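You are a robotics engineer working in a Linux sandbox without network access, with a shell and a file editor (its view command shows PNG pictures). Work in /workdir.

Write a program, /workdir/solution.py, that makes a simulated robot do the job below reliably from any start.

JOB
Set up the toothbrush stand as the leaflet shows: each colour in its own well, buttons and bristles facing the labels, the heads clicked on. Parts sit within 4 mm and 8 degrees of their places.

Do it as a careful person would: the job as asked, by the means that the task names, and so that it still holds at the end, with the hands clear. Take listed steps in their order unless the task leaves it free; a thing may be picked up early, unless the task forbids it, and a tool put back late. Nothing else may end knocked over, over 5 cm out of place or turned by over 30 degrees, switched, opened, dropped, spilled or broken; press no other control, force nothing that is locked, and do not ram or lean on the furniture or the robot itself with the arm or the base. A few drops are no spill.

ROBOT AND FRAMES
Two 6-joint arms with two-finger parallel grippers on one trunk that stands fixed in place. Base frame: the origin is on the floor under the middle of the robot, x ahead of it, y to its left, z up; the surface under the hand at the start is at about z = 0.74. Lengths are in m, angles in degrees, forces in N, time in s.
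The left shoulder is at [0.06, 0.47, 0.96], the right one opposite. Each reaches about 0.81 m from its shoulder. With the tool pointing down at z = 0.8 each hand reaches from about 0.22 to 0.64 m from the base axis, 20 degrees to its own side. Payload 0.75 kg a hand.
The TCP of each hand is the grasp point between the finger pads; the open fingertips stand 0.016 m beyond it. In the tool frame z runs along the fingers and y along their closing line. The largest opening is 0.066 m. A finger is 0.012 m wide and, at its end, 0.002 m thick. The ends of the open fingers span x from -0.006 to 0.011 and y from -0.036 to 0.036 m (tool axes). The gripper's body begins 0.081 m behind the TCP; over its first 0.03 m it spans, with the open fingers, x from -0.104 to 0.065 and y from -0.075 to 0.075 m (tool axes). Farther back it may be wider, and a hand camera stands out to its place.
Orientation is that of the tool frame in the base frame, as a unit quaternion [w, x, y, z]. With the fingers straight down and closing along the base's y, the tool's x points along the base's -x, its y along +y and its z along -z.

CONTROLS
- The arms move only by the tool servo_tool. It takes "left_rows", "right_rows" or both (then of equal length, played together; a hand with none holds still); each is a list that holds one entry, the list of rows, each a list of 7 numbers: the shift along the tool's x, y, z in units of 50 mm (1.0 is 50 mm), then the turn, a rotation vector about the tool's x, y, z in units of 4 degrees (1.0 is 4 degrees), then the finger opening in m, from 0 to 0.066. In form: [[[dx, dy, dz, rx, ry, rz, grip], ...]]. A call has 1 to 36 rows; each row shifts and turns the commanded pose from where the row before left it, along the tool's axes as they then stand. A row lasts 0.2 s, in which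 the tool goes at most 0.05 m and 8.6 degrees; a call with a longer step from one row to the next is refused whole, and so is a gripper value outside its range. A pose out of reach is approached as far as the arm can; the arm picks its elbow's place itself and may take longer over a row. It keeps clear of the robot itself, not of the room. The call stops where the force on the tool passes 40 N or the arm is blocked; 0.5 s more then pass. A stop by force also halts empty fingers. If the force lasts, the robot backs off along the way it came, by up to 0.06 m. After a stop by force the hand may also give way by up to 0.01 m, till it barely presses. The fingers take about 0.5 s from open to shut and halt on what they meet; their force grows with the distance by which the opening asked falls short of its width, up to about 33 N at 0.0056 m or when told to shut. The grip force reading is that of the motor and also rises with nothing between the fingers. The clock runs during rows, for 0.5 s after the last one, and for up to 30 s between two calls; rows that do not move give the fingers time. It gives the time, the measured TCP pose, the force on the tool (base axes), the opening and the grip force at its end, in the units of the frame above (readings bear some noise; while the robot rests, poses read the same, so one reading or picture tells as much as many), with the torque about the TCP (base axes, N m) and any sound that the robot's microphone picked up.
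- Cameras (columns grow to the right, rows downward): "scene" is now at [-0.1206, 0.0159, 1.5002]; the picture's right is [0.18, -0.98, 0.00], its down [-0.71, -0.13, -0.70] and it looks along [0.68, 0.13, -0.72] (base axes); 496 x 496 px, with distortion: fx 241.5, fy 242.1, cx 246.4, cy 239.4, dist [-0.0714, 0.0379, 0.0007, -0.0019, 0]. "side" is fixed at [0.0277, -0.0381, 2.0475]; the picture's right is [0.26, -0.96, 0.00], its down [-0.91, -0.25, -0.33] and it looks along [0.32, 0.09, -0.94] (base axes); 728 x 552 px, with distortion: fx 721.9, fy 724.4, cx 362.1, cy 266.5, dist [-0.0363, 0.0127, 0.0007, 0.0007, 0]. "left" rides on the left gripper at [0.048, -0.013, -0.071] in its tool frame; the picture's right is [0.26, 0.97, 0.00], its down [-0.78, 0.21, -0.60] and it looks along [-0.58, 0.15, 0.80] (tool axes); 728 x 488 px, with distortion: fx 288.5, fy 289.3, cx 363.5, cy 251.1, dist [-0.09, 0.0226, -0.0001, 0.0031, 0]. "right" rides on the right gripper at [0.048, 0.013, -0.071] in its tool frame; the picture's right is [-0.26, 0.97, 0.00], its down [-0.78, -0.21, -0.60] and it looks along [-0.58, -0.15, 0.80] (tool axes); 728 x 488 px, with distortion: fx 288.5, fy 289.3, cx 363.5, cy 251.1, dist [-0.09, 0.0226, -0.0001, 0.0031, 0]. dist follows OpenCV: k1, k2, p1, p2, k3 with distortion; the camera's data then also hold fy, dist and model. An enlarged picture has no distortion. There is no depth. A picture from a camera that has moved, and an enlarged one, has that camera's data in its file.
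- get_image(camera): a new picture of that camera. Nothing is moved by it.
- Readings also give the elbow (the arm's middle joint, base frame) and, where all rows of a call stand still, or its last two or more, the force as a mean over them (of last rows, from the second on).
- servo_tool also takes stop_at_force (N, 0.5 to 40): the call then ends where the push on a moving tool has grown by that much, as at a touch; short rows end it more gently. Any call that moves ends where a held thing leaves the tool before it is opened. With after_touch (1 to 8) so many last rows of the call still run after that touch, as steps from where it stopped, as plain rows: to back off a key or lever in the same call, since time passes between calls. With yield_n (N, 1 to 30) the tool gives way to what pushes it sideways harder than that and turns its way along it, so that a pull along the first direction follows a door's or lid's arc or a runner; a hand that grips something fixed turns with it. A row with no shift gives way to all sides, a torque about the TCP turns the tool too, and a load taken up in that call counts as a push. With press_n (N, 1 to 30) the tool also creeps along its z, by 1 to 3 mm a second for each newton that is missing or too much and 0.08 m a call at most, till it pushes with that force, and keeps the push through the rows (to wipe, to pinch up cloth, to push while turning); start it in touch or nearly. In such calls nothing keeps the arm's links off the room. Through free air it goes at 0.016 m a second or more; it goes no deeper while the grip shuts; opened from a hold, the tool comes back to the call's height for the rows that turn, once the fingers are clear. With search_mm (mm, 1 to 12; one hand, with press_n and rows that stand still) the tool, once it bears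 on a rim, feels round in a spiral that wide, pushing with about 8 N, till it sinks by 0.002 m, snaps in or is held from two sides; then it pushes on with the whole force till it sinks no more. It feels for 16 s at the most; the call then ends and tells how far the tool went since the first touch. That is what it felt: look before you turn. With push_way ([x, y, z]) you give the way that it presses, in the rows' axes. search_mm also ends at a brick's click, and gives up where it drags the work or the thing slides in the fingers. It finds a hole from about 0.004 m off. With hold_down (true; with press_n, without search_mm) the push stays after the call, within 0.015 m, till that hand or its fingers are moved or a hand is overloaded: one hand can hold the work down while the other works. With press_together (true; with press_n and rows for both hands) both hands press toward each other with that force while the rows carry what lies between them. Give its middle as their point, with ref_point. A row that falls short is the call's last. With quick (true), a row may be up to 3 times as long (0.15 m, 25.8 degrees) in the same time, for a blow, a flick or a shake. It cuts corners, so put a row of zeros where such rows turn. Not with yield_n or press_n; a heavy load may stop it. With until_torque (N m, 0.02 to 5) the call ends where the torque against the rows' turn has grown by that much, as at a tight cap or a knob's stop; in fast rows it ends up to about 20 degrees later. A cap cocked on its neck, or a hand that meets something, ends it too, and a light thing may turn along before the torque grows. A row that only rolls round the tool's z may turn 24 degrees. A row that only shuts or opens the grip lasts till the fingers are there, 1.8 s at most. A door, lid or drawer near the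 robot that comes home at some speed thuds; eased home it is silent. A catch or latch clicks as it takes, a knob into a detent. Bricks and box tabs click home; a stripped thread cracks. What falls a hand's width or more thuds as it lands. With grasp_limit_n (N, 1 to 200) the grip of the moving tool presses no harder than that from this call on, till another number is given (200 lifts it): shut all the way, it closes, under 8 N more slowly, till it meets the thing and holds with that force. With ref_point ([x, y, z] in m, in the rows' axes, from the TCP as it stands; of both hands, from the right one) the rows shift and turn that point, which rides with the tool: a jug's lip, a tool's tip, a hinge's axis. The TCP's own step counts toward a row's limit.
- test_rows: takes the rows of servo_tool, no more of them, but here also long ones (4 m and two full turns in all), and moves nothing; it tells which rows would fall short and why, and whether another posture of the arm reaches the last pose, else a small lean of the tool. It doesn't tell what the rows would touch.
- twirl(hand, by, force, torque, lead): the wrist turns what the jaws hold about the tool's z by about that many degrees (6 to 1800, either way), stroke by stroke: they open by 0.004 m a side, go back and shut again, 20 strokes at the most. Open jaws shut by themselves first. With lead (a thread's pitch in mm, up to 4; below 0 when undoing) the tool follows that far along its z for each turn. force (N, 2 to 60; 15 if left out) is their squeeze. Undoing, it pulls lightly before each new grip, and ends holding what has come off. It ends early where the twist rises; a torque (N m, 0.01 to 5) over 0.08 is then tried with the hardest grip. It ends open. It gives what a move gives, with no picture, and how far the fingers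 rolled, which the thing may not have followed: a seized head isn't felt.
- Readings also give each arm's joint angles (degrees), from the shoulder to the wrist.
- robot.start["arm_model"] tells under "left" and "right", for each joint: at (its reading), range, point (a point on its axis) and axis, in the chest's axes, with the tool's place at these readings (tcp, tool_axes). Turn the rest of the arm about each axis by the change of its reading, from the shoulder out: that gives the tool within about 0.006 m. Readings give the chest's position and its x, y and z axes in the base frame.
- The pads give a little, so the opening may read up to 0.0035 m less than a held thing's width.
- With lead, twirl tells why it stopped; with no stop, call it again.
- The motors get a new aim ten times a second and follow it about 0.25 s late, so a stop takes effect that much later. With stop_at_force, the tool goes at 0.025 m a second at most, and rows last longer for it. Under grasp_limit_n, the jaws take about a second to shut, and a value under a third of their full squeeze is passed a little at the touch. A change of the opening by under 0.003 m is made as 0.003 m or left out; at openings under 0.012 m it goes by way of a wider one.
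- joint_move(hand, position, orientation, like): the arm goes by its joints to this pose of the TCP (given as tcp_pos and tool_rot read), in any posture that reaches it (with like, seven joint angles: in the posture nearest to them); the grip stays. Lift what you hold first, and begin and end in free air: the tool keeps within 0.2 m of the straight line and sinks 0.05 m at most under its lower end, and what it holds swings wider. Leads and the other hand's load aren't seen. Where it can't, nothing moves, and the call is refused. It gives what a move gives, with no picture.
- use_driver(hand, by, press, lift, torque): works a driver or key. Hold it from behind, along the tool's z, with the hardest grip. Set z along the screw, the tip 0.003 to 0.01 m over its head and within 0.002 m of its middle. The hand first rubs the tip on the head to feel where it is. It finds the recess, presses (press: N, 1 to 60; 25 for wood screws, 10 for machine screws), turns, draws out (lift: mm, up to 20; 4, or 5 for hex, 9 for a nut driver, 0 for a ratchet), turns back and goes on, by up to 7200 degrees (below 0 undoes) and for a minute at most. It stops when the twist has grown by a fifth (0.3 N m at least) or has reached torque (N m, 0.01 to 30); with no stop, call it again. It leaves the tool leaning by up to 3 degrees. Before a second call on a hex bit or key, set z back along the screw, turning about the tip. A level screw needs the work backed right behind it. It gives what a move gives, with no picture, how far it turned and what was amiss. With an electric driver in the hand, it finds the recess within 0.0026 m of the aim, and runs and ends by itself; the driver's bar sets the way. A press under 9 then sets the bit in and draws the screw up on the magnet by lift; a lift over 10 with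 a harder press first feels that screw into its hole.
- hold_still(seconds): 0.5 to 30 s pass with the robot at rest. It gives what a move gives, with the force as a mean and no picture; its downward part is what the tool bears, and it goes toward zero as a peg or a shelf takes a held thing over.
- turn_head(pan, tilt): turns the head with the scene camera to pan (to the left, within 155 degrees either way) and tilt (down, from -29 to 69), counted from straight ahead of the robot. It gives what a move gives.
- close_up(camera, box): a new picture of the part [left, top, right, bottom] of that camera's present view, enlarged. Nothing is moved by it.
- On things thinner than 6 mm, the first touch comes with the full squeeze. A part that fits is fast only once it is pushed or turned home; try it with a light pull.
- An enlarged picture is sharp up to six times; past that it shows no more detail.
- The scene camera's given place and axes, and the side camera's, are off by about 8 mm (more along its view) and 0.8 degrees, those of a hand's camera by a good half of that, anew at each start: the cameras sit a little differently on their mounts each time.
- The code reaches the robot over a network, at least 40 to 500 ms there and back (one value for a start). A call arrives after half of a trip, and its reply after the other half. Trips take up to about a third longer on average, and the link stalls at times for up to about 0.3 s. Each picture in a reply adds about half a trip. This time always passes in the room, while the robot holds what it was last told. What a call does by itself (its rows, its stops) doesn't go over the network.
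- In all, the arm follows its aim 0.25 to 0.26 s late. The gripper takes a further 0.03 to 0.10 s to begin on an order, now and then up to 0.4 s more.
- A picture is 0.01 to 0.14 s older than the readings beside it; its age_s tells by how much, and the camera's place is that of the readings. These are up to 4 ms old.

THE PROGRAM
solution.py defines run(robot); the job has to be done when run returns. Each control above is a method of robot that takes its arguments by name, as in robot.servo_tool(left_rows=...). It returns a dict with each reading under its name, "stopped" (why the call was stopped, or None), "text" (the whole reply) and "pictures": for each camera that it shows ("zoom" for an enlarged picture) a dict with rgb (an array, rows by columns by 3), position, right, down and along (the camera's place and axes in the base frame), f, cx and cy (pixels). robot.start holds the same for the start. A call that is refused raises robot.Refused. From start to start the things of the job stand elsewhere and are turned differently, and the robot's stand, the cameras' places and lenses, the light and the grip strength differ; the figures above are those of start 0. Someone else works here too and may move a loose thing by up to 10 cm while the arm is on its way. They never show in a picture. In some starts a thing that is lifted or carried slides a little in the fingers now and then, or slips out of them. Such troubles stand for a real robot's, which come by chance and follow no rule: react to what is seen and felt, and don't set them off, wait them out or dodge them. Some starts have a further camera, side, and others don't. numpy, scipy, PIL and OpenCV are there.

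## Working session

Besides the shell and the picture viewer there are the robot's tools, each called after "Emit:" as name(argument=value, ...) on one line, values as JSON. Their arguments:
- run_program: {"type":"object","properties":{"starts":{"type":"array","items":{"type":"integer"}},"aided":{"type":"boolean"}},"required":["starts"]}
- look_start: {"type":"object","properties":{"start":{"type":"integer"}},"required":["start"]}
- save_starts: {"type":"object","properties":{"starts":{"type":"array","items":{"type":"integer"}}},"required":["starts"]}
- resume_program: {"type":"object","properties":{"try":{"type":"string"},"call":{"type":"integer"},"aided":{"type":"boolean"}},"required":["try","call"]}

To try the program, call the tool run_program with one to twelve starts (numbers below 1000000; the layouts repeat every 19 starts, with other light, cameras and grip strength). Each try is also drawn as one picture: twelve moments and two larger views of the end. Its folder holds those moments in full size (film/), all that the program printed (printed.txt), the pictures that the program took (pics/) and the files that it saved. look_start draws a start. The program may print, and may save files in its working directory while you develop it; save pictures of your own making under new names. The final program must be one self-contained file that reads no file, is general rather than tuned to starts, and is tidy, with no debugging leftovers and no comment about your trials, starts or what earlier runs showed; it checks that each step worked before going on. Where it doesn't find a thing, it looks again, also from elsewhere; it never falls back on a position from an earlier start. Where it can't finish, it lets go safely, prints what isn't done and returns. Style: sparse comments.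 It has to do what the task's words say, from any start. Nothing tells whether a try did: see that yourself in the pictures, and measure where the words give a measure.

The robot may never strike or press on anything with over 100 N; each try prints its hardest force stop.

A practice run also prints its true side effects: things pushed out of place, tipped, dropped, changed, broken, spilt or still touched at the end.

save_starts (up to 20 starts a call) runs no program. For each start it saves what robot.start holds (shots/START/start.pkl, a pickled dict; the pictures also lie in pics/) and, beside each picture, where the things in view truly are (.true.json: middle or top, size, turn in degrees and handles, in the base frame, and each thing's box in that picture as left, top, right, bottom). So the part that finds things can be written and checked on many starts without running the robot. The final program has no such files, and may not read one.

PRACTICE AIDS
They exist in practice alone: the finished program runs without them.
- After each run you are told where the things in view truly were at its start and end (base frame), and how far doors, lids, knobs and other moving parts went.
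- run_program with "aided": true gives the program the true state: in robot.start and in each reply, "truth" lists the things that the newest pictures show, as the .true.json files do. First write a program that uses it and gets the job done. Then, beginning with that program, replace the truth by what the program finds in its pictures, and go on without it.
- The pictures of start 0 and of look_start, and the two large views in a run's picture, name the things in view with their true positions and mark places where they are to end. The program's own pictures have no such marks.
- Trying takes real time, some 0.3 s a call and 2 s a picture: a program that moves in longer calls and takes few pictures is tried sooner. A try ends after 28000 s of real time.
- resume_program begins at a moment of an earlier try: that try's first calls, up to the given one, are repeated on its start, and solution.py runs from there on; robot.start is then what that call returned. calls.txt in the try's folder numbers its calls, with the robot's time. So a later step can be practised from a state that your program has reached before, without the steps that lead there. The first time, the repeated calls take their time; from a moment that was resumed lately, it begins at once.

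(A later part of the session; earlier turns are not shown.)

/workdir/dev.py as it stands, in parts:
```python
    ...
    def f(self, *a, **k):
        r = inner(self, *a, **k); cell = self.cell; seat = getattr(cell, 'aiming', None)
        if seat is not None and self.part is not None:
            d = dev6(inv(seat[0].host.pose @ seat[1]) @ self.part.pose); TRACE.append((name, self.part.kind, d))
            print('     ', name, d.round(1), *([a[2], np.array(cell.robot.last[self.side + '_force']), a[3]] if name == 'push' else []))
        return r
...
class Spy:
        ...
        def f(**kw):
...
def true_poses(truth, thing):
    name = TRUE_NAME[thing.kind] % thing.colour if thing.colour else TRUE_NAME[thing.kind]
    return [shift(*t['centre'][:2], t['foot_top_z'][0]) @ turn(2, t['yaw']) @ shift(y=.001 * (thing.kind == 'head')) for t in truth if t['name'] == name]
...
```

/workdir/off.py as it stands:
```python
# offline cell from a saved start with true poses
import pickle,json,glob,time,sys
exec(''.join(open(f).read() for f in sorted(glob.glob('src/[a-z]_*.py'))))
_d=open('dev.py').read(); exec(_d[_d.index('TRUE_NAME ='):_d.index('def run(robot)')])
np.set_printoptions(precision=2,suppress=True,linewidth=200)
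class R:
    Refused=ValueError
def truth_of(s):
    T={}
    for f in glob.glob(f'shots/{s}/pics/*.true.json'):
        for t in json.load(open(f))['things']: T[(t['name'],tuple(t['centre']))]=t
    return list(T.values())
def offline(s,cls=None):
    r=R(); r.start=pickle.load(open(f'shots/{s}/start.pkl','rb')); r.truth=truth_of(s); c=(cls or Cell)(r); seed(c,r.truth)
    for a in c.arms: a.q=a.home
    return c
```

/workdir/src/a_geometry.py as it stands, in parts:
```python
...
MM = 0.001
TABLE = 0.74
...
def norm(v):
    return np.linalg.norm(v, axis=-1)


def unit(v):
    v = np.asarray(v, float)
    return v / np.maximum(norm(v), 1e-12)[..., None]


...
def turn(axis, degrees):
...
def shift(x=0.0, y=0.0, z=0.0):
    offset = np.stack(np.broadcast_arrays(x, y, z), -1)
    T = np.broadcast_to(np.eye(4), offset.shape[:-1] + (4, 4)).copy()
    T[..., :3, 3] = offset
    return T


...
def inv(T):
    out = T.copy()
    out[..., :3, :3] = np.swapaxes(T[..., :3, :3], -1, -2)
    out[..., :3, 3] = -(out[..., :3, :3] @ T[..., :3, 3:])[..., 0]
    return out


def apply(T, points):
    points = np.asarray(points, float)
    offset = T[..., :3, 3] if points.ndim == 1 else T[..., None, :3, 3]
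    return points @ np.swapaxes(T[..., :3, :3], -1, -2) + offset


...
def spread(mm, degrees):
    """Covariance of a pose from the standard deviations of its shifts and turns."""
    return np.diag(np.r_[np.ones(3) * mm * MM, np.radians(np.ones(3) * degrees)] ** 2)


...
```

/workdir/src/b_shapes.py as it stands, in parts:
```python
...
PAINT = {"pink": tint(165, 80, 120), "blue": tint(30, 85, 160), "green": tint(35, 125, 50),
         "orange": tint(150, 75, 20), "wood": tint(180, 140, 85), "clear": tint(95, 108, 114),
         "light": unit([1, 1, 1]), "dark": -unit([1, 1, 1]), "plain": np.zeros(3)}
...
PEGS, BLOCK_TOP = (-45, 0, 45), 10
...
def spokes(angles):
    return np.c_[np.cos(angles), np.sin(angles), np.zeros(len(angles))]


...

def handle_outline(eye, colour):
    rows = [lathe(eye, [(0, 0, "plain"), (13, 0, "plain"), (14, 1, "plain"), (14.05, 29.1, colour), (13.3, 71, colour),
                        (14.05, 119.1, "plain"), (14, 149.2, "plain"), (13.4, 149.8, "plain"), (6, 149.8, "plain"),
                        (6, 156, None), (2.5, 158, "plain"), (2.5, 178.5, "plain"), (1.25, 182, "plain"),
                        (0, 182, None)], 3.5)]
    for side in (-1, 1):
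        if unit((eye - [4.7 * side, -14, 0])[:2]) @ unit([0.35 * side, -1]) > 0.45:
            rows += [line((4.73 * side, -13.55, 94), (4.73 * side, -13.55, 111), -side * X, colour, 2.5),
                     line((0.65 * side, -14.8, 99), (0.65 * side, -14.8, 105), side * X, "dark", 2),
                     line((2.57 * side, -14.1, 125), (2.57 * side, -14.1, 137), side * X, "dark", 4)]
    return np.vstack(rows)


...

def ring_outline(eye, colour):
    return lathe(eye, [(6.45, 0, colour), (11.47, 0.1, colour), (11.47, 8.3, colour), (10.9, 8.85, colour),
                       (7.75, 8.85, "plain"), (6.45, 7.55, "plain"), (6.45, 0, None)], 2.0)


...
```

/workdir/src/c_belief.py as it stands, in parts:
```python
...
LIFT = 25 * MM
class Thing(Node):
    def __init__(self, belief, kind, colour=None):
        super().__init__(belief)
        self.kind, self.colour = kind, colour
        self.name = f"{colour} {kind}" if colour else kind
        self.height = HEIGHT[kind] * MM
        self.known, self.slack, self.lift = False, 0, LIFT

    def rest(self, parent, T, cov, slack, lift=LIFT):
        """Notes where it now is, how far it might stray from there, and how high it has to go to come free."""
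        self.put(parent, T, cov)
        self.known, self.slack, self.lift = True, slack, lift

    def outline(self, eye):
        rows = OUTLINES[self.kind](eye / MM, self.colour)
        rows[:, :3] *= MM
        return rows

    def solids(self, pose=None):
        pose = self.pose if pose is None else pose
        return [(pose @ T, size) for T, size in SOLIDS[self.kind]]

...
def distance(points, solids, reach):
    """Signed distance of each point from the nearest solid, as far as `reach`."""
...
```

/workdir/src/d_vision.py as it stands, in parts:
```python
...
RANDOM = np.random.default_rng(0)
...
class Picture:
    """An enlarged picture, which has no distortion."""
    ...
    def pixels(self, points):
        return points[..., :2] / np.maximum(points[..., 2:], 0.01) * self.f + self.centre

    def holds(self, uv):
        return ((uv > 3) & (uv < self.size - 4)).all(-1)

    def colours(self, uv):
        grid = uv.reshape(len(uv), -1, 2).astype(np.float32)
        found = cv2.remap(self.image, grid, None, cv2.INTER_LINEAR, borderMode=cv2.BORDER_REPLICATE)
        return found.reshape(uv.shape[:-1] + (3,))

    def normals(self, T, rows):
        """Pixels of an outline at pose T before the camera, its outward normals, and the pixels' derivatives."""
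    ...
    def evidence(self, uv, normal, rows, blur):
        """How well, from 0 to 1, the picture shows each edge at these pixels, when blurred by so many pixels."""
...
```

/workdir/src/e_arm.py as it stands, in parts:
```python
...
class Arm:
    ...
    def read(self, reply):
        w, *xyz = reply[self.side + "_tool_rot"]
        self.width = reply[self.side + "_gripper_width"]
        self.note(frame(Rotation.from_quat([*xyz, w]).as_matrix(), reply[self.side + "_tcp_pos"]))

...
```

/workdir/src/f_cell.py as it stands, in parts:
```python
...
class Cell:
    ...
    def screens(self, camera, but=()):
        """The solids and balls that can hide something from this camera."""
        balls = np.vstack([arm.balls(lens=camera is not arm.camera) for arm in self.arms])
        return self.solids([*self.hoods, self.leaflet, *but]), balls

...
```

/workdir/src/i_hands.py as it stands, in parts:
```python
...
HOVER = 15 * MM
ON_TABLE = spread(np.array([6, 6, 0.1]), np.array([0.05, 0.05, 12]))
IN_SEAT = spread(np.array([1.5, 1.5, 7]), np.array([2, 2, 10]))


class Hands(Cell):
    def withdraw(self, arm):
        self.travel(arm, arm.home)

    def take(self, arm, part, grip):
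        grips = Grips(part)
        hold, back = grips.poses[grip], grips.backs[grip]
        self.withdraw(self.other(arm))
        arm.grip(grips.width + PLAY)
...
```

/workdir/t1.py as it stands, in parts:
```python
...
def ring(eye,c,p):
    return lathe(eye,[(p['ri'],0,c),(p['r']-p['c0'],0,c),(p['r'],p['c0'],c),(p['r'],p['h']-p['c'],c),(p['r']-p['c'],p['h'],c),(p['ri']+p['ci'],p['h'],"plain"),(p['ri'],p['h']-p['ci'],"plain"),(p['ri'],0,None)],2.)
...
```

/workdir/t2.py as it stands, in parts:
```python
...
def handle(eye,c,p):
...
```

View /tmp/m.png

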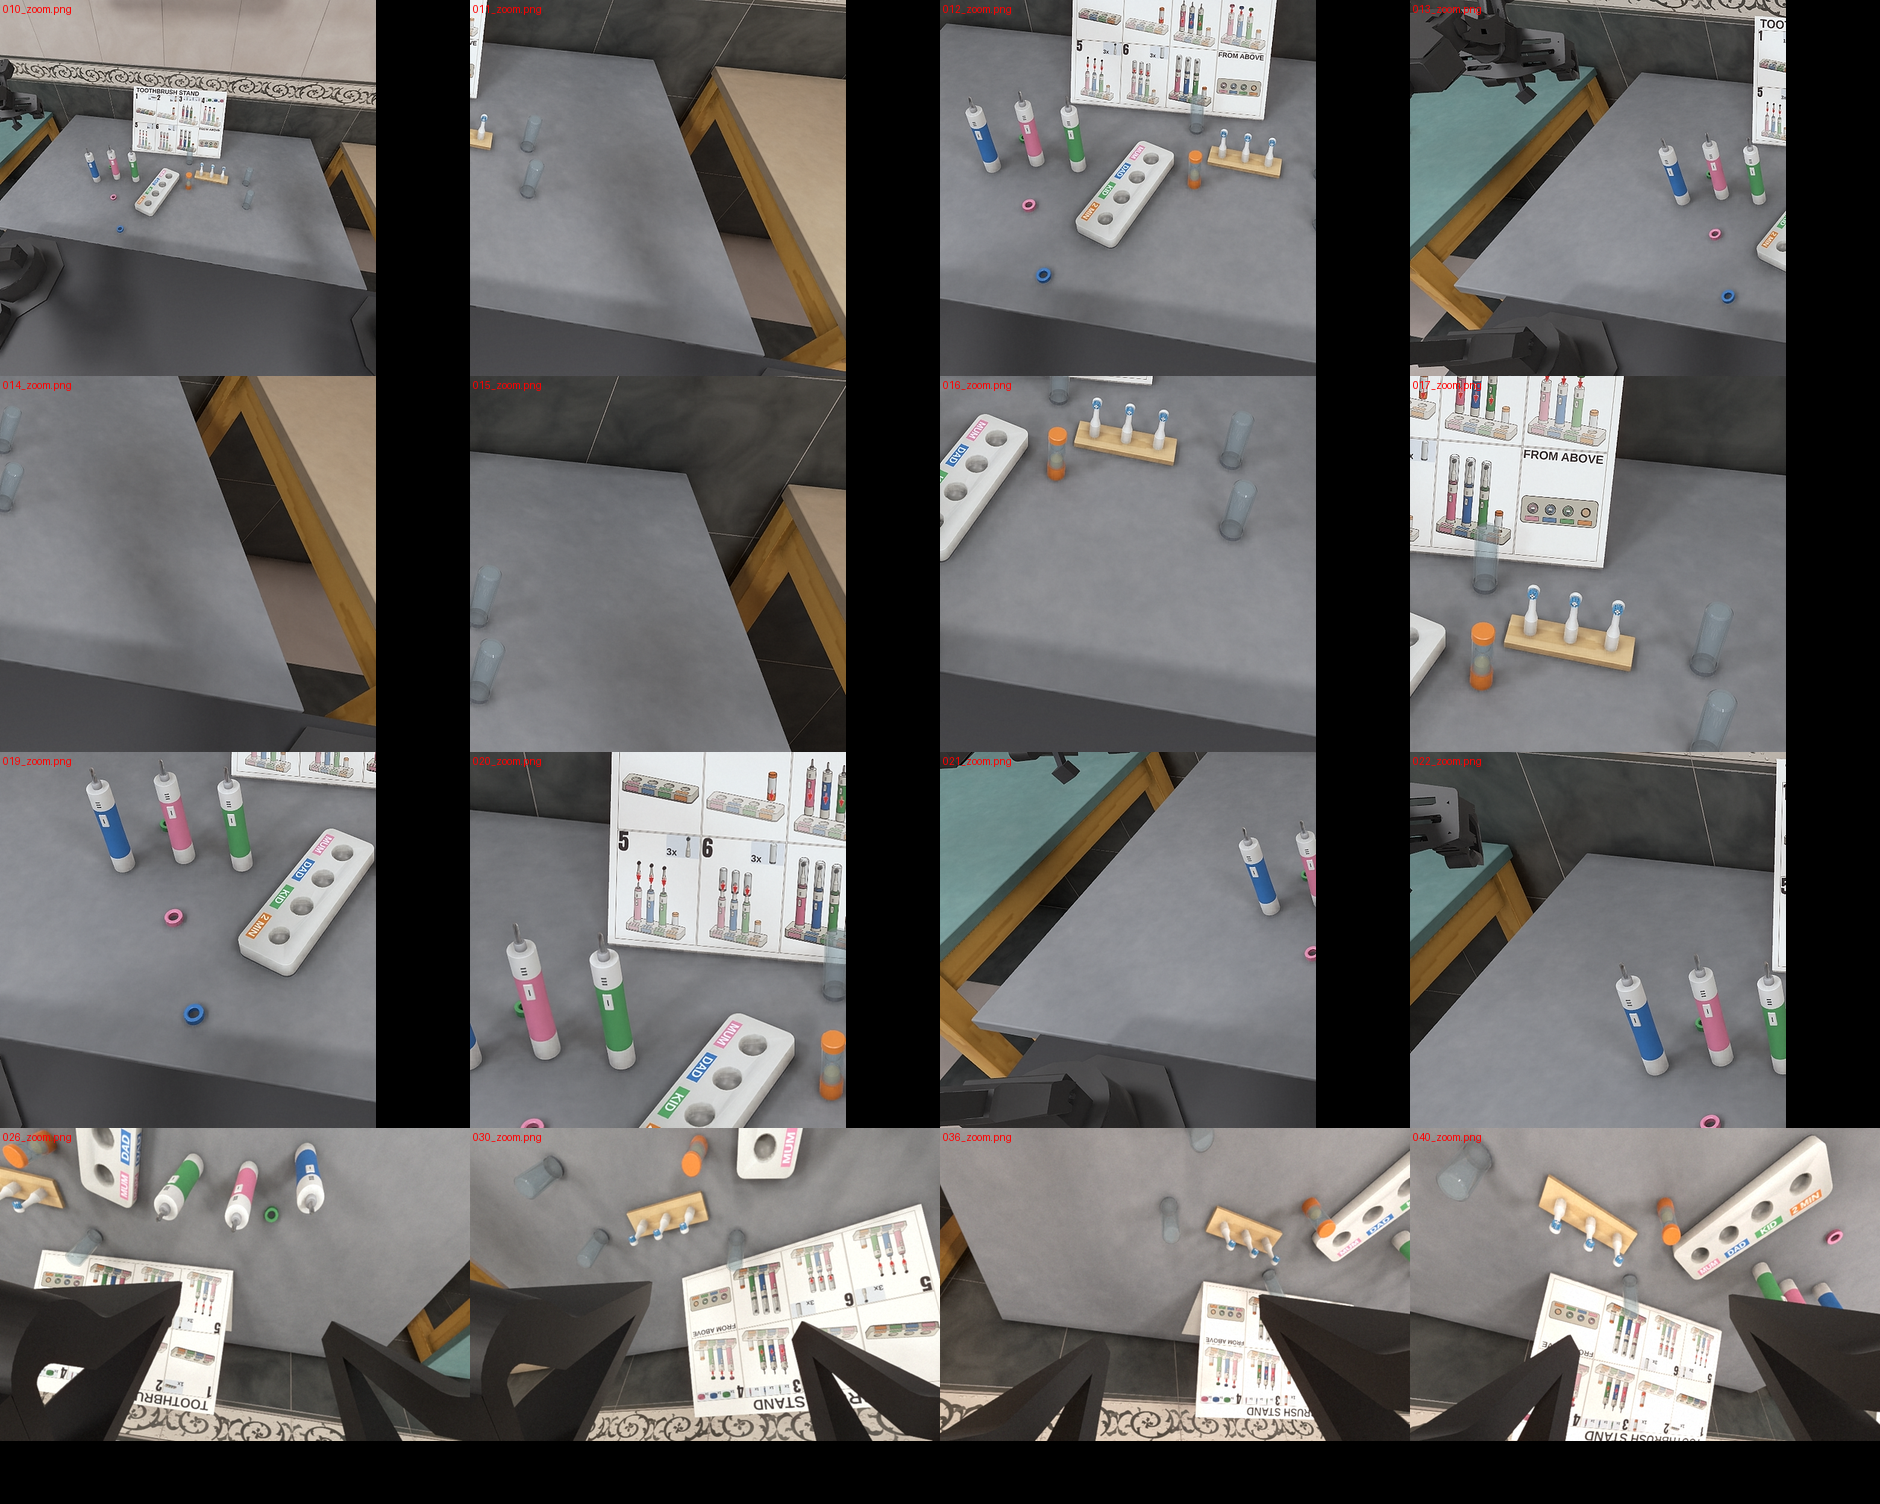

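Emit:
run_program(starts=[21,25,27,28,31,33,36], aided=true)

```text
start 21: the program ran to its end; ended at 56 s after 32 calls; force stops 0; side effects: none; picture: runs/024_start21/film.png
truly, at the start (base frame, m): toothbrush stand middle [0.5, 0.169, 0.753], turned 112.0 degrees; pink brush handle middle [0.635, 0.349, 0.831], turned -82.0 degrees; pink ring middle [0.588, 0.364, 0.744], turned -148.0 degrees; brush hood middle [0.301, 0.164, 0.785], turned 172.0 degrees; blue brush handle middle [0.479, 0.342, 0.831], turned -73.0 degrees; blue ring middle [0.357, 0.115, 0.744], turned 2.0 degrees; brush hood middle [0.301, 0.087, 0.785], turned -68.0 degrees; green brush handle middle [0.637, 0.234, 0.831], turned -74.0 degrees; green ring middle [0.267, 0.291, 0.744], turned 121.0 degrees; brush hood middle [0.583, -0.2, 0.785], turned 164.0 degrees; sand timer middle [0.497, -0.232, 0.781], turned 128.0 degrees; brush head middle [0.502, -0.008, 0.786], turned -93.0 degrees; brush head middle [0.5, -0.053, 0.786], turned -93.0 degrees; brush head middle [0.497, -0.098, 0.786], turned -93.0 degrees; peg block middle [0.501, -0.053, 0.75], turned -93.0 degrees
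truly, at the end (base frame, m): toothbrush stand middle [0.5, 0.169, 0.753], turned 112.0 degrees; pink brush handle middle [0.635, 0.349, 0.831], turned -82.0 degrees; pink ring middle [0.588, 0.364, 0.744], turned -148.0 degrees; brush hood middle [0.301, 0.164, 0.785], turned 172.0 degrees; blue brush handle middle [0.479, 0.342, 0.831], turned -73.0 degrees; blue ring middle [0.357, 0.115, 0.744], turned 2.0 degrees; brush hood middle [0.301, 0.087, 0.785], turned -68.0 degrees; green brush handle middle [0.637, 0.234, 0.831], turned -74.0 degrees; green ring middle [0.267, 0.291, 0.744], turned 121.0 degrees; brush hood middle [0.583, -0.2, 0.785], turned 164.0 degrees; sand timer middle [0.497, -0.232, 0.781], turned 128.0 degrees; brush head middle [0.502, -0.008, 0.786], turned -93.0 degrees; brush head middle [0.5, -0.053, 0.786], turned -93.0 degrees; brush head middle [0.497, -0.098, 0.786], turned -93.0 degrees
real 42 cpu 1

start 25: the program ran to its end; ended at 50 s after 32 calls; force stops 0; side effects: none; picture: runs/024_start25/film.png
truly, at the start (base frame, m): toothbrush stand middle [0.518, 0.147, 0.753], turned 4.0 degrees; pink brush handle middle [0.546, 0.314, 0.831], turned -55.0 degrees; pink ring middle [0.346, 0.308, 0.744], turned -142.0 degrees; brush hood middle [0.218, 0.031, 0.785], turned 8.0 degrees; blue brush handle middle [0.449, 0.429, 0.831], turned -127.0 degrees; blue ring middle [0.547, 0.249, 0.744], turned -74.0 degrees; brush hood middle [0.544, -0.164, 0.785], turned 62.0 degrees; green brush handle middle [0.44, 0.266, 0.831], turned -106.0 degrees; green ring middle [0.486, 0.283, 0.744], turned 86.0 degrees; brush hood middle [0.277, 0.016, 0.785], turned 112.0 degrees; sand timer middle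 [0.359, 0.164, 0.781], turned 117.0 degrees; brush head middle [0.412, 0.025, 0.786], turned -65.0 degrees; brush head middle [0.431, -0.015, 0.786], turned -65.0 degrees; brush head middle [0.45, -0.056, 0.786], turned -65.0 degrees; peg block middle [0.432, -0.015, 0.75], turned -65.0 degrees; toothbrush stand leaflet middle [0.751, 0.216, 0.873], turned -91.0 degrees
truly, at the end (base frame, m): toothbrush stand middle [0.518, 0.147, 0.753], turned 4.0 degrees; pink brush handle middle [0.546, 0.314, 0.831], turned -55.0 degrees; pink ring middle [0.346, 0.308, 0.744], turned -142.0 degrees; brush hood middle [0.218, 0.031, 0.785], turned 8.0 degrees; blue brush handle middle [0.449, 0.429, 0.831], turned -127.0 degrees; blue ring middle [0.547, 0.249, 0.744], turned -74.0 degrees; brush hood middle [0.544, -0.164, 0.785], turned 62.0 degrees; green brush handle middle [0.44, 0.266, 0.831], turned -106.0 degrees; green ring middle [0.486, 0.283, 0.744], turned 86.0 degrees; brush hood middle [0.277, 0.016, 0.785], turned 112.0 degrees; sand timer middle [0.359, 0.164, 0.781], turned 117.0 degrees; brush head middle [0.412, 0.025, 0.786], turned -65.0 degrees; brush head middle [0.431, -0.015, 0.786], turned -65.0 degrees; brush head middle [0.45, -0.056, 0.786], turned -65.0 degrees
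real 38 cpu 1

start 27: the program ran to its end; ended at 52 s after 32 calls; force stops 0; side effects: none; picture: runs/024_start27/film.png
truly, at the start (base frame, m): toothbrush stand middle [0.533, 0.031, 0.753], turned 156.0 degrees; pink brush handle middle [0.591, 0.262, 0.831], turned -70.0 degrees; pink ring middle [0.378, 0.117, 0.744], turned -20.0 degrees; brush hood middle [0.534, 0.161, 0.785], turned 66.0 degrees; blue brush handle middle [0.662, 0.325, 0.831], turned -141.0 degrees; blue ring middle [0.345, 0.191, 0.744], turned -141.0 degrees; brush hood middle [0.282, -0.014, 0.785], turned -22.0 degrees; green brush handle middle [0.404, 0.234, 0.831], turned -52.0 degrees; green ring middle [0.552, 0.336, 0.744], turned 145.0 degrees; brush hood middle [0.337, -0.103, 0.785], turned -3.0 degrees; sand timer middle [0.281, -0.185, 0.781], turned -172.0 degrees; brush head middle [0.484, -0.114, 0.786], turned -88.0 degrees; brush head middle [0.486, -0.159, 0.786], turned -88.0 degrees; brush head middle [0.488, -0.204, 0.786], turned -88.0 degrees; peg block middle [0.487, -0.159, 0.75], turned -88.0 degrees
truly, at the end (base frame, m): toothbrush stand middle [0.533, 0.031, 0.753], turned 156.0 degrees; pink brush handle middle [0.591, 0.262, 0.831], turned -70.0 degrees; pink ring middle [0.378, 0.117, 0.744], turned -20.0 degrees; brush hood middle [0.534, 0.161, 0.785], turned 66.0 degrees; blue brush handle middle [0.662, 0.325, 0.831], turned -141.0 degrees; blue ring middle [0.345, 0.191, 0.744], turned -141.0 degrees; brush hood middle [0.282, -0.014, 0.785], turned -22.0 degrees; green brush handle middle [0.404, 0.234, 0.831], turned -52.0 degrees; green ring middle [0.552, 0.336, 0.744], turned 145.0 degrees; brush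 hood middle [0.337, -0.103, 0.785], turned -3.0 degrees; sand timer middle [0.281, -0.185, 0.781], turned -172.0 degrees; brush head middle [0.484, -0.114, 0.786], turned -88.0 degrees; brush head middle [0.486, -0.159, 0.786], turned -88.0 degrees; brush head middle [0.488, -0.204, 0.786], turned -88.0 degrees
real 40 cpu 1

start 28: the program ran to its end; ended at 59 s after 32 calls; force stops 0; side effects: none; picture: runs/024_start28/film.png
truly, at the start (base frame, m): toothbrush stand middle [0.54, 0.18, 0.753], turned 109.0 degrees; pink brush handle middle [0.457, 0.388, 0.831], turned -100.0 degrees; pink ring middle [0.46, 0.642, 0.744], turned -72.0 degrees; brush hood middle [0.397, 0.127, 0.785], turned 105.0 degrees; blue brush handle middle [0.643, 0.513, 0.831], turned -113.0 degrees; blue ring middle [0.348, 0.367, 0.744], turned 178.0 degrees; brush hood middle [0.655, 0.102, 0.785], turned 62.0 degrees; green brush handle middle [0.54, 0.352, 0.831], turned -62.0 degrees; green ring middle [0.589, 0.437, 0.744], turned -49.0 degrees; brush hood middle [0.397, 0.049, 0.785], turned 180.0 degrees; sand timer middle [0.391, 0.261, 0.781], turned 50.0 degrees; brush head middle [0.388, -0.023, 0.786], turned -66.0 degrees; brush head middle [0.406, -0.064, 0.786], turned -66.0 degrees; brush head middle [0.425, -0.105, 0.786], turned -66.0 degrees; peg block middle [0.407, -0.064, 0.75], turned -66.0 degrees
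truly, at the end (base frame, m): toothbrush stand middle [0.54, 0.18, 0.753], turned 109.0 degrees; pink brush handle middle [0.457, 0.388, 0.831], turned -100.0 degrees; pink ring middle [0.46, 0.642, 0.744], turned -72.0 degrees; brush hood middle [0.397, 0.127, 0.785], turned 105.0 degrees; blue brush handle middle [0.643, 0.513, 0.831], turned -113.0 degrees; blue ring middle [0.348, 0.367, 0.744], turned 178.0 degrees; brush hood middle [0.655, 0.102, 0.785], turned 62.0 degrees; green brush handle middle [0.54, 0.352, 0.831], turned -62.0 degrees; green ring middle [0.589, 0.437, 0.744], turned -49.0 degrees; brush hood middle [0.397, 0.049, 0.785], turned 180.0 degrees; sand timer middle [0.391, 0.261, 0.781], turned 50.0 degrees; brush head middle [0.388, -0.023, 0.786], turned -66.0 degrees; brush head middle [0.406, -0.064, 0.786], turned -66.0 degrees; brush head middle [0.425, -0.105, 0.786], turned -66.0 degrees
real 42 cpu 1

start 31: the program ran to its end; ended at 60 s after 32 calls; force stops 0; side effects: none; picture: runs/024_start31/film.png
truly, at the start (base frame, m): toothbrush stand middle [0.43, 0.112, 0.753], turned 165.0 degrees; pink brush handle middle [0.407, 0.302, 0.831], turned -58.0 degrees; pink ring middle [0.22, 0.261, 0.744], turned 77.0 degrees; brush hood middle [0.518, -0.109, 0.785], turned -18.0 degrees; blue brush handle middle [0.545, 0.329, 0.831], turned -110.0 degrees; blue ring middle [0.293, -0.017, 0.744], turned -122.0 degrees; brush hood middle [0.374, -0.129, 0.785], turned 0.0 degrees; green brush handle middle [0.408, 0.228, 0.831], turned -81.0 degrees; green ring middle [0.257, 0.208, 0.744], turned 13.0 degrees; brush hood middle [0.52, -0.246, 0.785], turned -93.0 degrees; sand timer middle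 [0.243, -0.025, 0.781], turned -68.0 degrees; brush head middle [0.443, -0.037, 0.786], turned -99.0 degrees; brush head middle [0.436, -0.082, 0.786], turned -99.0 degrees; brush head middle [0.429, -0.126, 0.786], turned -99.0 degrees; peg block middle [0.437, -0.082, 0.75], turned -99.0 degrees
truly, at the end (base frame, m): toothbrush stand middle [0.43, 0.112, 0.753], turned 165.0 degrees; pink brush handle middle [0.407, 0.302, 0.831], turned -58.0 degrees; pink ring middle [0.22, 0.261, 0.744], turned 77.0 degrees; brush hood middle [0.518, -0.109, 0.785], turned -18.0 degrees; blue brush handle middle [0.545, 0.329, 0.831], turned -110.0 degrees; blue ring middle [0.293, -0.017, 0.744], turned -122.0 degrees; brush hood middle [0.374, -0.129, 0.785], turned 0.0 degrees; green brush handle middle [0.408, 0.228, 0.831], turned -81.0 degrees; green ring middle [0.257, 0.208, 0.744], turned 13.0 degrees; brush hood middle [0.52, -0.246, 0.785], turned -93.0 degrees; sand timer middle [0.243, -0.025, 0.781], turned -68.0 degrees; brush head middle [0.443, -0.037, 0.786], turned -99.0 degrees; brush head middle [0.436, -0.082, 0.786], turned -99.0 degrees; brush head middle [0.429, -0.126, 0.786], turned -99.0 degrees
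real 43 cpu 1

start 33: the program ran to its end; ended at 62 s after 32 calls; force stops 0; side effects: none; picture: runs/024_start33/film.png
truly, at the start (base frame, m): toothbrush stand middle [0.413, 0.12, 0.753], turned 169.0 degrees; pink brush handle middle [0.409, 0.317, 0.831], turned -106.0 degrees; pink ring middle [0.594, 0.47, 0.744], turned -153.0 degrees; brush hood middle [0.548, 0.288, 0.785], turned -91.0 degrees; blue brush handle middle [0.357, 0.386, 0.831], turned -89.0 degrees; blue ring middle [0.481, -0.042, 0.744], turned -145.0 degrees; brush hood middle [0.469, 0.23, 0.785], turned -134.0 degrees; green brush handle middle [0.474, 0.293, 0.831], turned -108.0 degrees; green ring middle [0.44, 0.466, 0.744], turned -54.0 degrees; brush hood middle [0.455, 0.013, 0.785], turned 67.0 degrees; sand timer middle [0.555, -0.144, 0.781], turned 121.0 degrees; brush head middle [0.34, -0.075, 0.786], turned -52.0 degrees; brush head middle [0.367, -0.11, 0.786], turned -52.0 degrees; brush head middle [0.395, -0.146, 0.786], turned -52.0 degrees; peg block middle [0.368, -0.11, 0.75], turned -52.0 degrees; toothbrush stand leaflet middle [0.745, 0.112, 0.873], turned -96.0 degrees
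truly, at the end (base frame, m): toothbrush stand middle [0.413, 0.12, 0.753], turned 169.0 degrees; pink brush handle middle [0.409, 0.317, 0.831], turned -106.0 degrees; pink ring middle [0.594, 0.47, 0.744], turned -153.0 degrees; brush hood middle [0.548, 0.288, 0.785], turned -91.0 degrees; blue brush handle middle [0.357, 0.386, 0.831], turned -89.0 degrees; blue ring middle [0.481, -0.042, 0.744], turned -145.0 degrees; brush hood middle [0.469, 0.23, 0.785], turned -134.0 degrees; green brush handle middle [0.474, 0.293, 0.831], turned -108.0 degrees; green ring middle [0.44, 0.466, 0.744], turned -54.0 degrees; brush hood middle [0.455, 0.013, 0.785], turned 67.0 degrees; sand timer middle [0.555, -0.144, 0.781], turned 121.0 degrees; brush head middle [0.34, -0.075, 0.786], turned -52.0 degrees; brush head middle [0.367, -0.11, 0.786], turned -52.0 degrees; brush head middle [0.395, -0.146, 0.786], turned -52.0 degrees
real 47 cpu 1

start 36: the program ran to its end; ended at 52 s after 32 calls; force stops 0; side effects: none; picture: runs/024_start36/film.png
truly, at the start (base frame, m): toothbrush stand middle [0.468, 0.236, 0.753], turned 21.0 degrees; pink brush handle middle [0.537, 0.461, 0.831], turned -41.0 degrees; pink ring middle [0.414, 0.48, 0.744], turned -15.0 degrees; brush hood middle [0.561, -0.02, 0.785], turned -12.0 degrees; blue brush handle middle [0.469, 0.498, 0.831], turned -121.0 degrees; blue ring middle [0.344, 0.511, 0.744], turned 51.0 degrees; brush hood middle [0.323, 0.008, 0.785], turned -3.0 degrees; green brush handle middle [0.398, 0.422, 0.831], turned -95.0 degrees; green ring middle [0.306, 0.124, 0.744], turned -56.0 degrees; brush hood middle [0.272, -0.05, 0.785], turned -44.0 degrees; sand timer middle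 [0.401, -0.07, 0.781], turned 16.0 degrees; brush head middle [0.458, 0.074, 0.786], turned -85.0 degrees; brush head middle [0.462, 0.029, 0.786], turned -85.0 degrees; brush head middle [0.466, -0.016, 0.786], turned -85.0 degrees; peg block middle [0.463, 0.029, 0.75], turned -85.0 degrees; toothbrush stand leaflet middle [0.735, 0.208, 0.873], turned -80.0 degrees
truly, at the end (base frame, m): toothbrush stand middle [0.468, 0.236, 0.753], turned 21.0 degrees; pink brush handle middle [0.537, 0.461, 0.831], turned -41.0 degrees; pink ring middle [0.414, 0.48, 0.744], turned -15.0 degrees; brush hood middle [0.561, -0.02, 0.785], turned -12.0 degrees; blue brush handle middle [0.469, 0.498, 0.831], turned -121.0 degrees; blue ring middle [0.344, 0.511, 0.744], turned 51.0 degrees; brush hood middle [0.323, 0.008, 0.785], turned -3.0 degrees; green brush handle middle [0.398, 0.422, 0.831], turned -95.0 degrees; green ring middle [0.306, 0.124, 0.744], turned -56.0 degrees; brush hood middle [0.272, -0.05, 0.785], turned -44.0 degrees; sand timer middle [0.401, -0.07, 0.781], turned 16.0 degrees; brush head middle [0.458, 0.074, 0.786], turned -85.0 degrees; brush head middle [0.462, 0.029, 0.786], turned -85.0 degrees; brush head middle [0.466, -0.016, 0.786], turned -85.0 degrees
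real 40 cpu 1
```

```bash
cd /workdir; python3 - <<'E'
s=open('src/b_shapes.py').read()
s=s.replace('''def handle_outline(eye, colour):
    rows =''','''def handle_outline(eye, handle):
    colour = handle.colour
    rows =''')
s=s.replace("        if unit((eye - [4.7 * side, -14, 0])[:2])","        if handle.faced and unit((eye - [4.7 * side, -14, 0])[:2])")
s=s.replace('''def ring_outline(eye, colour):
''','''def ring_outline(eye, ring):
    colour = ring.colour
''')
open('src/b_shapes.py','w').write(s)
s=open('src/c_belief.py').read()
s=s.replace("OUTLINES[self.kind](eye / MM, self.colour)","OUTLINES[self.kind](eye / MM, self)")
s=s.replace("self.known, self.slack, self.lift = False, 0, LIFT","self.known, self.faced, self.slack, self.lift = False, True, 0, LIFT")
open('src/c_belief.py','w').write(s)
s=open('src/i_hands.py').read()
s=s.replace('''ON_TABLE = spread(np.array([6, 6, 0.1]), np.array([0.05, 0.05, 12]))
IN_SEAT = spread(np.array([1.5, 1.5, 7]), np.array([2, 2, 10]))
''','').replace("class Hands(Cell):","class Hands(Search):")
open('src/i_hands.py','w').write(s)
E
cat > src/h_search.py <<'E'


# ---------------------------------------------------------------- finding things

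ON_TABLE = spread(np.array([6, 6, 0.1]), np.array([0.05, 0.05, 12]))
IN_SEAT = spread(np.array([1.5, 1.5, 7]), np.array([2, 2, 10]))
WORKTOP = (0.19, 0.8), (-0.5, 0.76)
# For each kind: step of the search (mm) and the yaws to try.
SEARCH = {"leaflet": (14, range(-125, -54, 5)), "stand": (7, range(0, 360, 10)), "block": (6, range(0, 180, 10)),
          "head": (3, range(0, 360, 45))}


def table_grid(step, xs=WORKTOP[0], ys=WORKTOP[1]):
    x, y = np.meshgrid(np.arange(*xs, step), np.arange(*ys, step))
    return np.c_[x.ravel(), y.ravel(), np.full(x.size, TABLE)]


def column(xs, ys, height):
    return np.array([(x, y, z) for x in xs for y in ys for z in (TABLE, TABLE + height)])


class Search(Cell):
    def unexplained(self, picture):
        """A test for pixels that show neither an arm nor a known thing."""
        mask, view = np.ones(picture.size[::-1], np.uint8), inv(picture.camera.pose)
        out = spokes(np.radians(np.arange(15, 360, 30)))
        for T, size in self.solids()[1:]:
            section = np.sign(out) * size[:3] + out * (size[3] + 2 * MM)
            points = apply(view @ T, np.vstack([section + way * Z * (size[2] + 2 * MM) for way in (-1, 1)]))
            if points[:, 2].min() > 0.02:
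                cv2.fillConvexPoly(mask, cv2.convexHull(picture.pixels(points).astype(np.int32)), 0)
        balls = self.screens(picture.camera)[1]
        for centre, radius in zip(apply(view, balls[:, :3]), balls[:, 3]):
            if centre[2] > max(0.3 * norm(centre), radius):
                cv2.circle(mask, picture.pixels(centre).astype(int).tolist(), int(picture.f * radius / centre[2]) + 4, 0, -1)

        def test(uv):
            at = np.clip(uv.astype(int), 0, picture.size - 1)
            return (mask[at[..., 1], at[..., 0]] > 0) & picture.holds(uv)

        return test

    def scan(self, picture, thing, bearings, step):
        """The places on the table where the picture looks most like the thing, as (score, pose)."""
        view, free, grid = inv(picture.camera.pose), self.unexplained(picture), table_grid(step)
        grid = grid[picture.holds(picture.pixels(apply(view, grid))) & (distance(grid + 0.004 * Z, self.solids(), 0.02) > 0.004)]
        patches = np.unique(np.round(grid[:, :2] / (30 * step)) @ [1, 100], return_inverse=True)[1]
        found = []
        for patch in np.unique(patches):
            places = grid[patches == patch]
            centre = places.mean(0)
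            for bearing in bearings:
                T = view @ shift(*centre) @ bearing
                rows = thing.outline(inv(T)[:3, 3])
                rows = rows[RANDOM.permutation(len(rows))[:48]]
                uv = picture.pixels(apply(T, rows[:, :3]) + ((places - centre) @ view[:3, :3].T)[:, None])
                shown = picture.evidence(uv, picture.normals(T, rows)[1], rows, 0.6 * step * picture.f / norm(T[:3, 3]))
                open_ = free(uv)
                scores = (shown * open_).sum(1) / np.maximum(open_.sum(1), 0.65 * len(rows))
                found.append((scores.max(), shift(*places[scores.argmax()]) @ bearing))
        return found
E
cat > d1.py <<'E'
exec(open('off.py').read())
def load(run):
    D=pickle.load(open(glob.glob(f'runs/*_start{run}/survey.pkl')[0],'rb')); r=R(); r.start=D['start']; r.truth=truth_of(run%19)
    for sh in D['shots']:
        sh['data']['rgb']=cv2.imdecode(sh['data']['rgb'],1)
        r.truth+=[t for t in sh['truth'] or [] if 'leaflet' in t['name']]
    c=Search(r)
    for a,q in zip(c.arms,D['shots'][0]['q']): a.q=q
    return c,D
RUNS=[24,21,25,27,28,31,33,36]
if __name__=='__main__':
  for run in list(map(int,sys.argv[1:])) or RUNS:
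    c,D=load(run); P=[Picture(c.camera,s['data']) for s in D['shots'] if s['tag'] in('all','wide')]; out=[]
    for thing in [c.leaflet,c.stand,*c.handles,c.timer,c.block,*c.rings,*c.hoods]:
        t0=time.time(); step,yaws=SEARCH.get(thing.kind,(3,[0])); thing.faced=False
        F=sorted([f for p in (P[:1] if thing.kind=='leaflet' else P[1:]) for f in c.scan(p,thing,turn(2,np.array(yaws,float)),step*MM)],key=lambda f:-f[0])
        tp=true_poses(c.robot.truth,thing); err=lambda T:min([norm(T[:2,3]-U[:2,3]) for U in tp]+[9])
        good=[f for f in F if err(f[1])<.035]; bad=[f for f in F if err(f[1])>=.035]
        out.append(f"{thing.name[:2]+thing.kind[:2]} {good[0][0] if good else 0:.2f}/{bad[0][0]:.2f}"+(f" {time.time()-t0:.0f}s" if time.time()-t0>2 else ''))
        if good: thing.rest(None,good[0][1],ON_TABLE,ON_TABLE)
        elif not tp: thing.rest(None,F[0][1],ON_TABLE,ON_TABLE)
        if thing is c.block:
            for h,x in zip(c.heads,PEGS): h.rest(c.block,shift(x*MM,0,.01),0,0)
    print(run,' | '.join(out))
E
python3 d1.py
```

```text
24 lele 0.82/0.49 | stst 0.60/0.41 9s | piha 0.79/0.41 | blha 0.73/0.45 | grha 0.76/0.33 | titi 0.63/0.39 | blbl 0.70/0.48 5s | piri 0.79/0.25 | blri 0.85/0.26 | grri 0.41/0.22 | hoho 0.64/0.68 | hoho 0.56/0.67 | hoho 0.47/0.72
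21 lele 0.69/0.53 | stst 0.70/0.49 8s | piha 0.75/0.44 | blha 0.75/0.40 | grha 0.17/0.31 | titi 0.64/0.40 | blbl 0.66/0.50 5s | piri 0.82/0.24 | blri 0.79/0.28 | grri 0.81/0.21 | hoho 0.69/0.62 | hoho 0.69/0.69 | hoho 0.69/0.66
25 lele 0.81/0.53 | stst 0.56/0.63 9s | piha 0.59/0.46 | blha 0.71/0.47 | grha 0.73/0.38 | titi 0.64/0.40 | blbl 0.70/0.37 5s | piri 0.80/0.26 | blri 0.82/0.27 | grri 0.19/0.30 | hoho 0.64/0.72 | hoho 0.65/0.75 | hoho 0.47/0.75
27 lele 0.75/0.44 | stst 0.60/0.53 9s | piha 0.77/0.38 | blha 0.78/0.39 | grha 0.72/0.27 | titi 0.66/0.48 | blbl 0.68/0.62 5s | piri 0.81/0.29 | blri 0.86/0.29 | grri 0.77/0.20 | hoho 0.71/0.80 | hoho 0.68/0.76 | hoho 0.69/0.77
28 lele 0.55/0.52 | stst 0.71/0.46 9s | piha 0.70/0.45 | blha 0.00/0.75 | grha 0.57/0.49 | titi 0.62/0.41 | blbl 0.64/0.54 5s | piri 0.00/0.80 | blri 0.86/0.48 | grri 0.78/0.24 | hoho 0.72/0.85 | hoho 0.67/0.84 | hoho 0.52/0.86
31 lele 0.72/0.59 | stst 0.66/0.49 9s | piha 0.78/0.48 | blha 0.68/0.41 | grha 0.63/0.36 | titi 0.58/0.51 | blbl 0.68/0.46 5s | piri 0.46/0.34 | blri 0.69/0.30 | grri 0.78/0.22 | hoho 0.69/0.81 | hoho 0.69/0.76 | hoho 0.66/0.74
33 lele 0.76/0.71 | stst 0.62/0.46 8s | piha 0.73/0.49 | blha 0.76/0.50 | grha 0.64/0.63 | titi 0.62/0.41 | blbl 0.62/0.44 5s | piri 0.00/0.80 | blri 0.86/0.36 | grri 0.00/0.40 | hoho 0.69/0.72 | hoho 0.65/0.68 | hoho 0.54/0.72
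36 lele 0.81/0.48 | stst 0.64/0.57 10s | piha 0.74/0.47 | blha 0.61/0.49 | grha 0.71/0.36 | titi 0.63/0.43 | blbl 0.68/0.49 6s | piri 0.81/0.23 | blri 0.84/0.25 | grri 0.80/0.21 | hoho 0.74/0.80 | hoho 0.64/0.72 | hoho 0.59/0.75
```

```bash
cd /workdir; cat > d2.py <<'E'
exec(open('d1.py').read().split("if __name__")[0])
ims=[]
for run in list(map(int,sys.argv[1:])):
    c,D=load(run); P=[Picture(c.camera,s['data']) for s in D['shots'] if s['tag'] in('all','wide')]; marks=[]
    for thing in [c.leaflet,c.stand,*c.handles,c.timer,c.block,*c.rings,c.hoods[0]]:
        step,yaws=SEARCH.get(thing.kind,(3,[0])); thing.faced=False
        F=sorted([f for p in (P[:1] if thing.kind=='leaflet' else P[1:]) for f in c.scan(p,thing,turn(2,np.array(yaws,float)),step*MM)],key=lambda f:-f[0])
        tp=true_poses(c.robot.truth,thing); err=lambda T:min([norm(T[:2,3]-U[:2,3]) for U in tp]+[9])
        good=[f for f in F if err(f[1])<.05]
        marks+=[(thing,f) for f in F[:12 if thing.kind=='hood' else 1]]
        if thing.kind!='hood': thing.rest(None,(good+F)[0][1],ON_TABLE,ON_TABLE)
        if thing is c.block:
            for h,x in zip(c.heads,PEGS): h.rest(c.block,shift(x*MM,0,.01),0,0)
    for p in P[1:]:
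        im=np.clip(p.image*1.3,0,255).astype(np.uint8); free=c.unexplained(p)(np.stack(np.meshgrid(*map(np.arange,p.size)),-1)); im[~free]=im[~free]*[.8,.8,.5]
        for thing,(s,T) in marks:
            T=inv(c.camera.pose)@T; uv=p.pixels(apply(T,thing.outline(inv(T)[:3,3])[:,:3]))
            for q in uv: cv2.circle(im,tuple(int(v) for v in q),1,(255,0,0),-1)
            cv2.putText(im,f'{s:.2f}',tuple(int(v) for v in uv.max(0)),0,.45,(255,255,0))
        ims.append(cv2.resize(im,(560,560)))
cv2.imwrite('/tmp/m.png',np.vstack([np.hstack(ims[i:i+3][::-1]) for i in range(0,len(ims),3)])[...,::-1])
E
python3 d2.py 21 25
```

```text
(no output)
```

View /tmp/m.png

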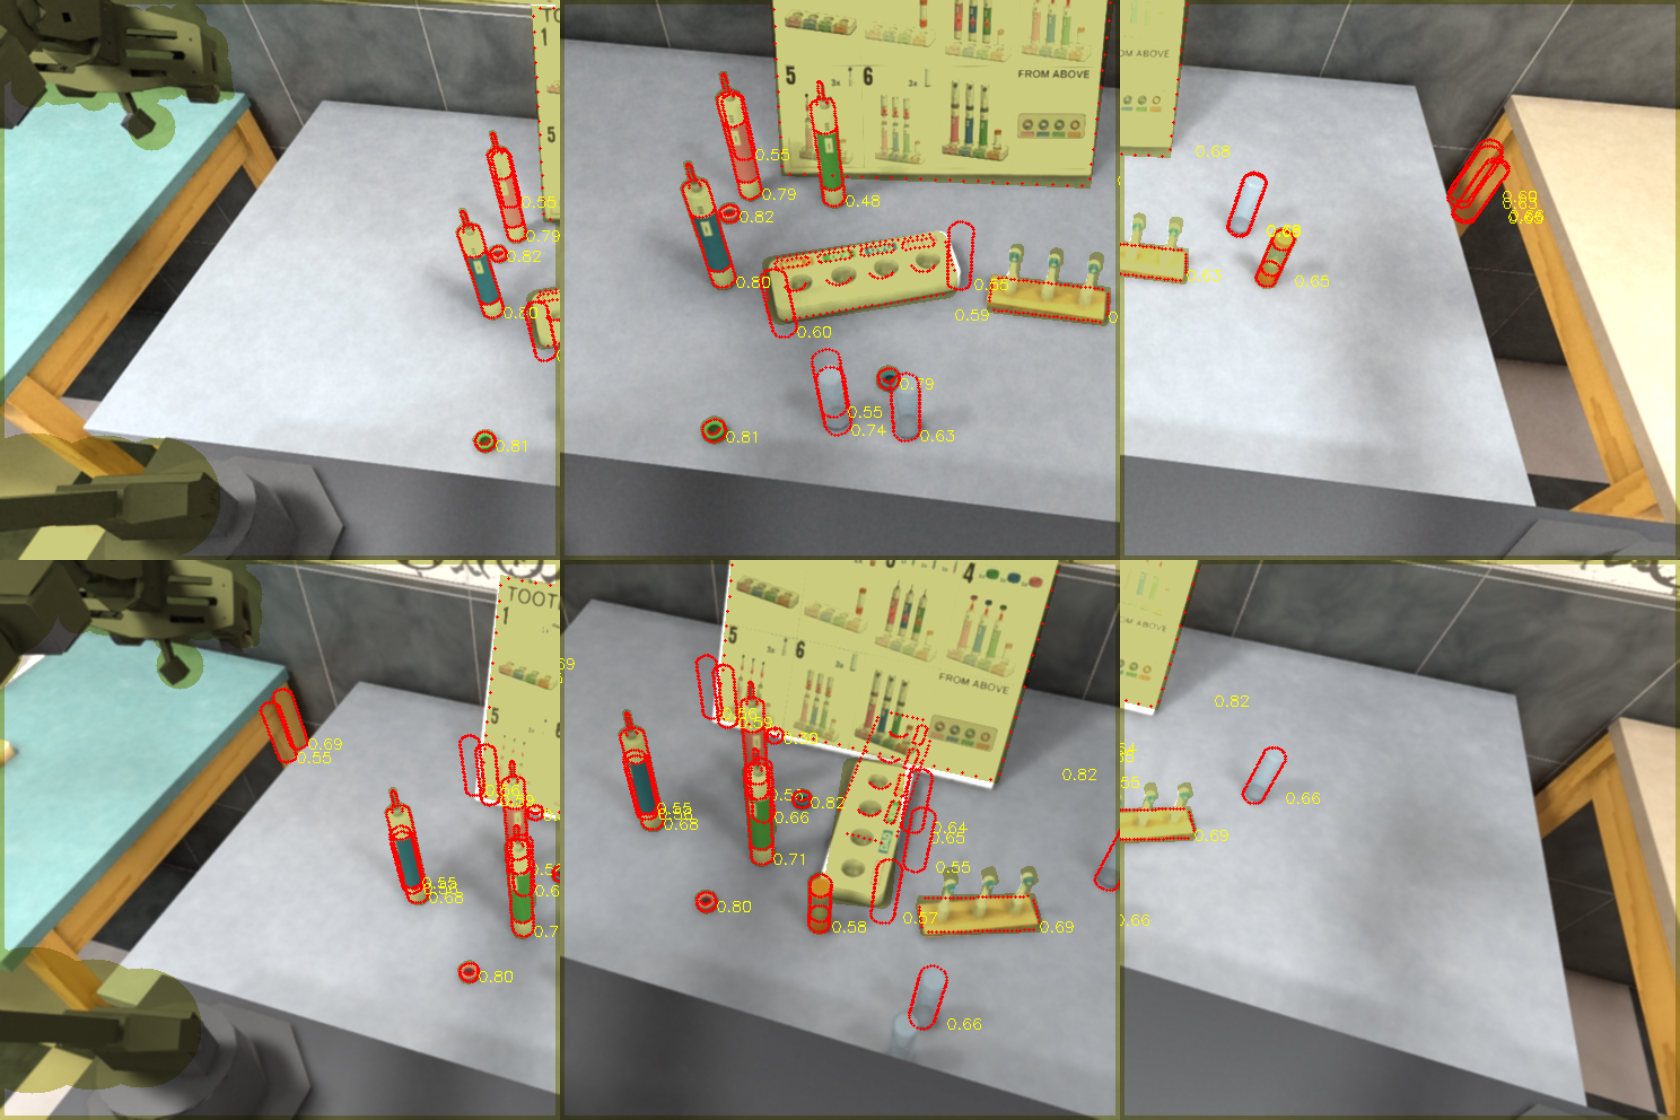

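```bash
cd /workdir; cat > d3.py <<'E'
exec(open('d1.py').read().split("if __name__")[0])
for run in RUNS:
    c,D=load(run); P=[Picture(c.camera,s['data']) for s in D['shots'] if s['tag'] in('wide',)]; out=[]
    for p in P:
        view=inv(c.camera.pose); g=table_grid(.01,(.22,.7),(-.4,.6)); uv=p.pixels(apply(view,g)); ok=p.holds(uv); C=p.colours(uv[ok]); table=np.median(C,0)
        like=lambda C,paint:(C/C.mean(-1,keepdims=True)-table/table.mean())@PAINT[paint]
        L=like(C,'clear'); out.append(f'table {table.round()} {np.percentile(L,[10,50,90]).round(3)}')
        th=c.hoods[0]; F=sorted(c.scan(p,th,[np.eye(4)],.003),key=lambda f:-f[0]); tp=true_poses(c.robot.truth,th)
        for U in tp:
            f=[f for f in F if norm(f[1][:2,3]-U[:2,3])<.03 and f[0]>.5]
            if f: cc=p.colours(p.pixels(apply(view@f[0][1],np.array([[0,0,z] for z in (.025,.045,.065)])))); out.append(f'{like(cc,"clear").round(2)} b{cc.mean()/table.mean():.2f}')
    print(run,' '.join(out[:9]))
E
python3 d3.py
```

```text
24 table [126. 128. 133.] [-0.01 -0.    0.01] [0.05 0.06 0.06] b1.02 [0.06 0.07 0.06] b1.08 table [129. 130. 135.] [-0.03  0.    0.01] [0.05 0.05 0.03] b1.31 table [126. 127. 133.] [-0.02 -0.    0.01]
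21 table [163. 166. 168.] [-0.01  0.    0.02] [0.06 0.08 0.07] b0.99 table [131. 133. 135.] [-0.02  0.    0.01] [0.05 0.06 0.07] b0.87 [0.04 0.07 0.07] b0.88 table [163. 166. 168.] [-0.01  0.    0.02]
25 table [143. 146. 148.] [-0.01 -0.    0.  ] [0.06 0.07 0.07] b0.98 table [120. 122. 123.] [-0.03 -0.    0.01] [0.04 0.07 0.07] b0.93 table [142. 144. 147.] [-0.01  0.    0.01]
27 table [155. 157. 162.] [-0.01  0.    0.01] [0.05 0.07 0.07] b0.94 table [130. 133. 138.] [-0.02 -0.    0.01] [0.06 0.06 0.06] b0.97 [0.03 0.04 0.05] b0.94 [0.05 0.06 0.06] b0.99 table [156. 159. 165.] [-0.01  0.    0.01]
28 table [154. 157. 159.] [-0.01 -0.    0.01] table [124. 126. 128.] [-0.02  0.    0.01] [0.04 0.07 0.06] b0.92 [0.06 0.06 0.06] b1.21 [0.04 0.07 0.07] b0.94 table [144. 147. 149.] [-0.01  0.01  0.02]
31 table [140. 143. 145.] [-0.01 -0.    0.01] [0.06 0.08 0.07] b1.02 [ 0.05  0.05 -0.07] b1.02 [0.06 0.07 0.07] b1.00 table [114. 117. 119.] [-0.04 -0.    0.01] [0.08 0.07 0.07] b1.01 table [140. 143. 147.] [-0.01  0.    0.01]
33 table [137. 138. 139.] [-0.01  0.01  0.01] table [105. 107. 109.] [-0.03 -0.    0.01] [0.05 0.08 0.06] b0.97 table [130. 132. 135.] [-0.02  0.    0.01]
36 table [137. 139. 141.] [-0.01 -0.    0.01] [0.06 0.07 0.06] b1.00 [0.04 0.06 0.06] b0.96 [0.04 0.06 0.06] b1.01 table [114. 116. 118.] [-0.04 -0.    0.01] [0.06 0.07 0.06] b1.00 [0.05 0.06 0.06] b1.06 [0.04 0.06 0.06] b1.01 table [130. 132. 136.] [-0.04 -0.01  0.01]
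```

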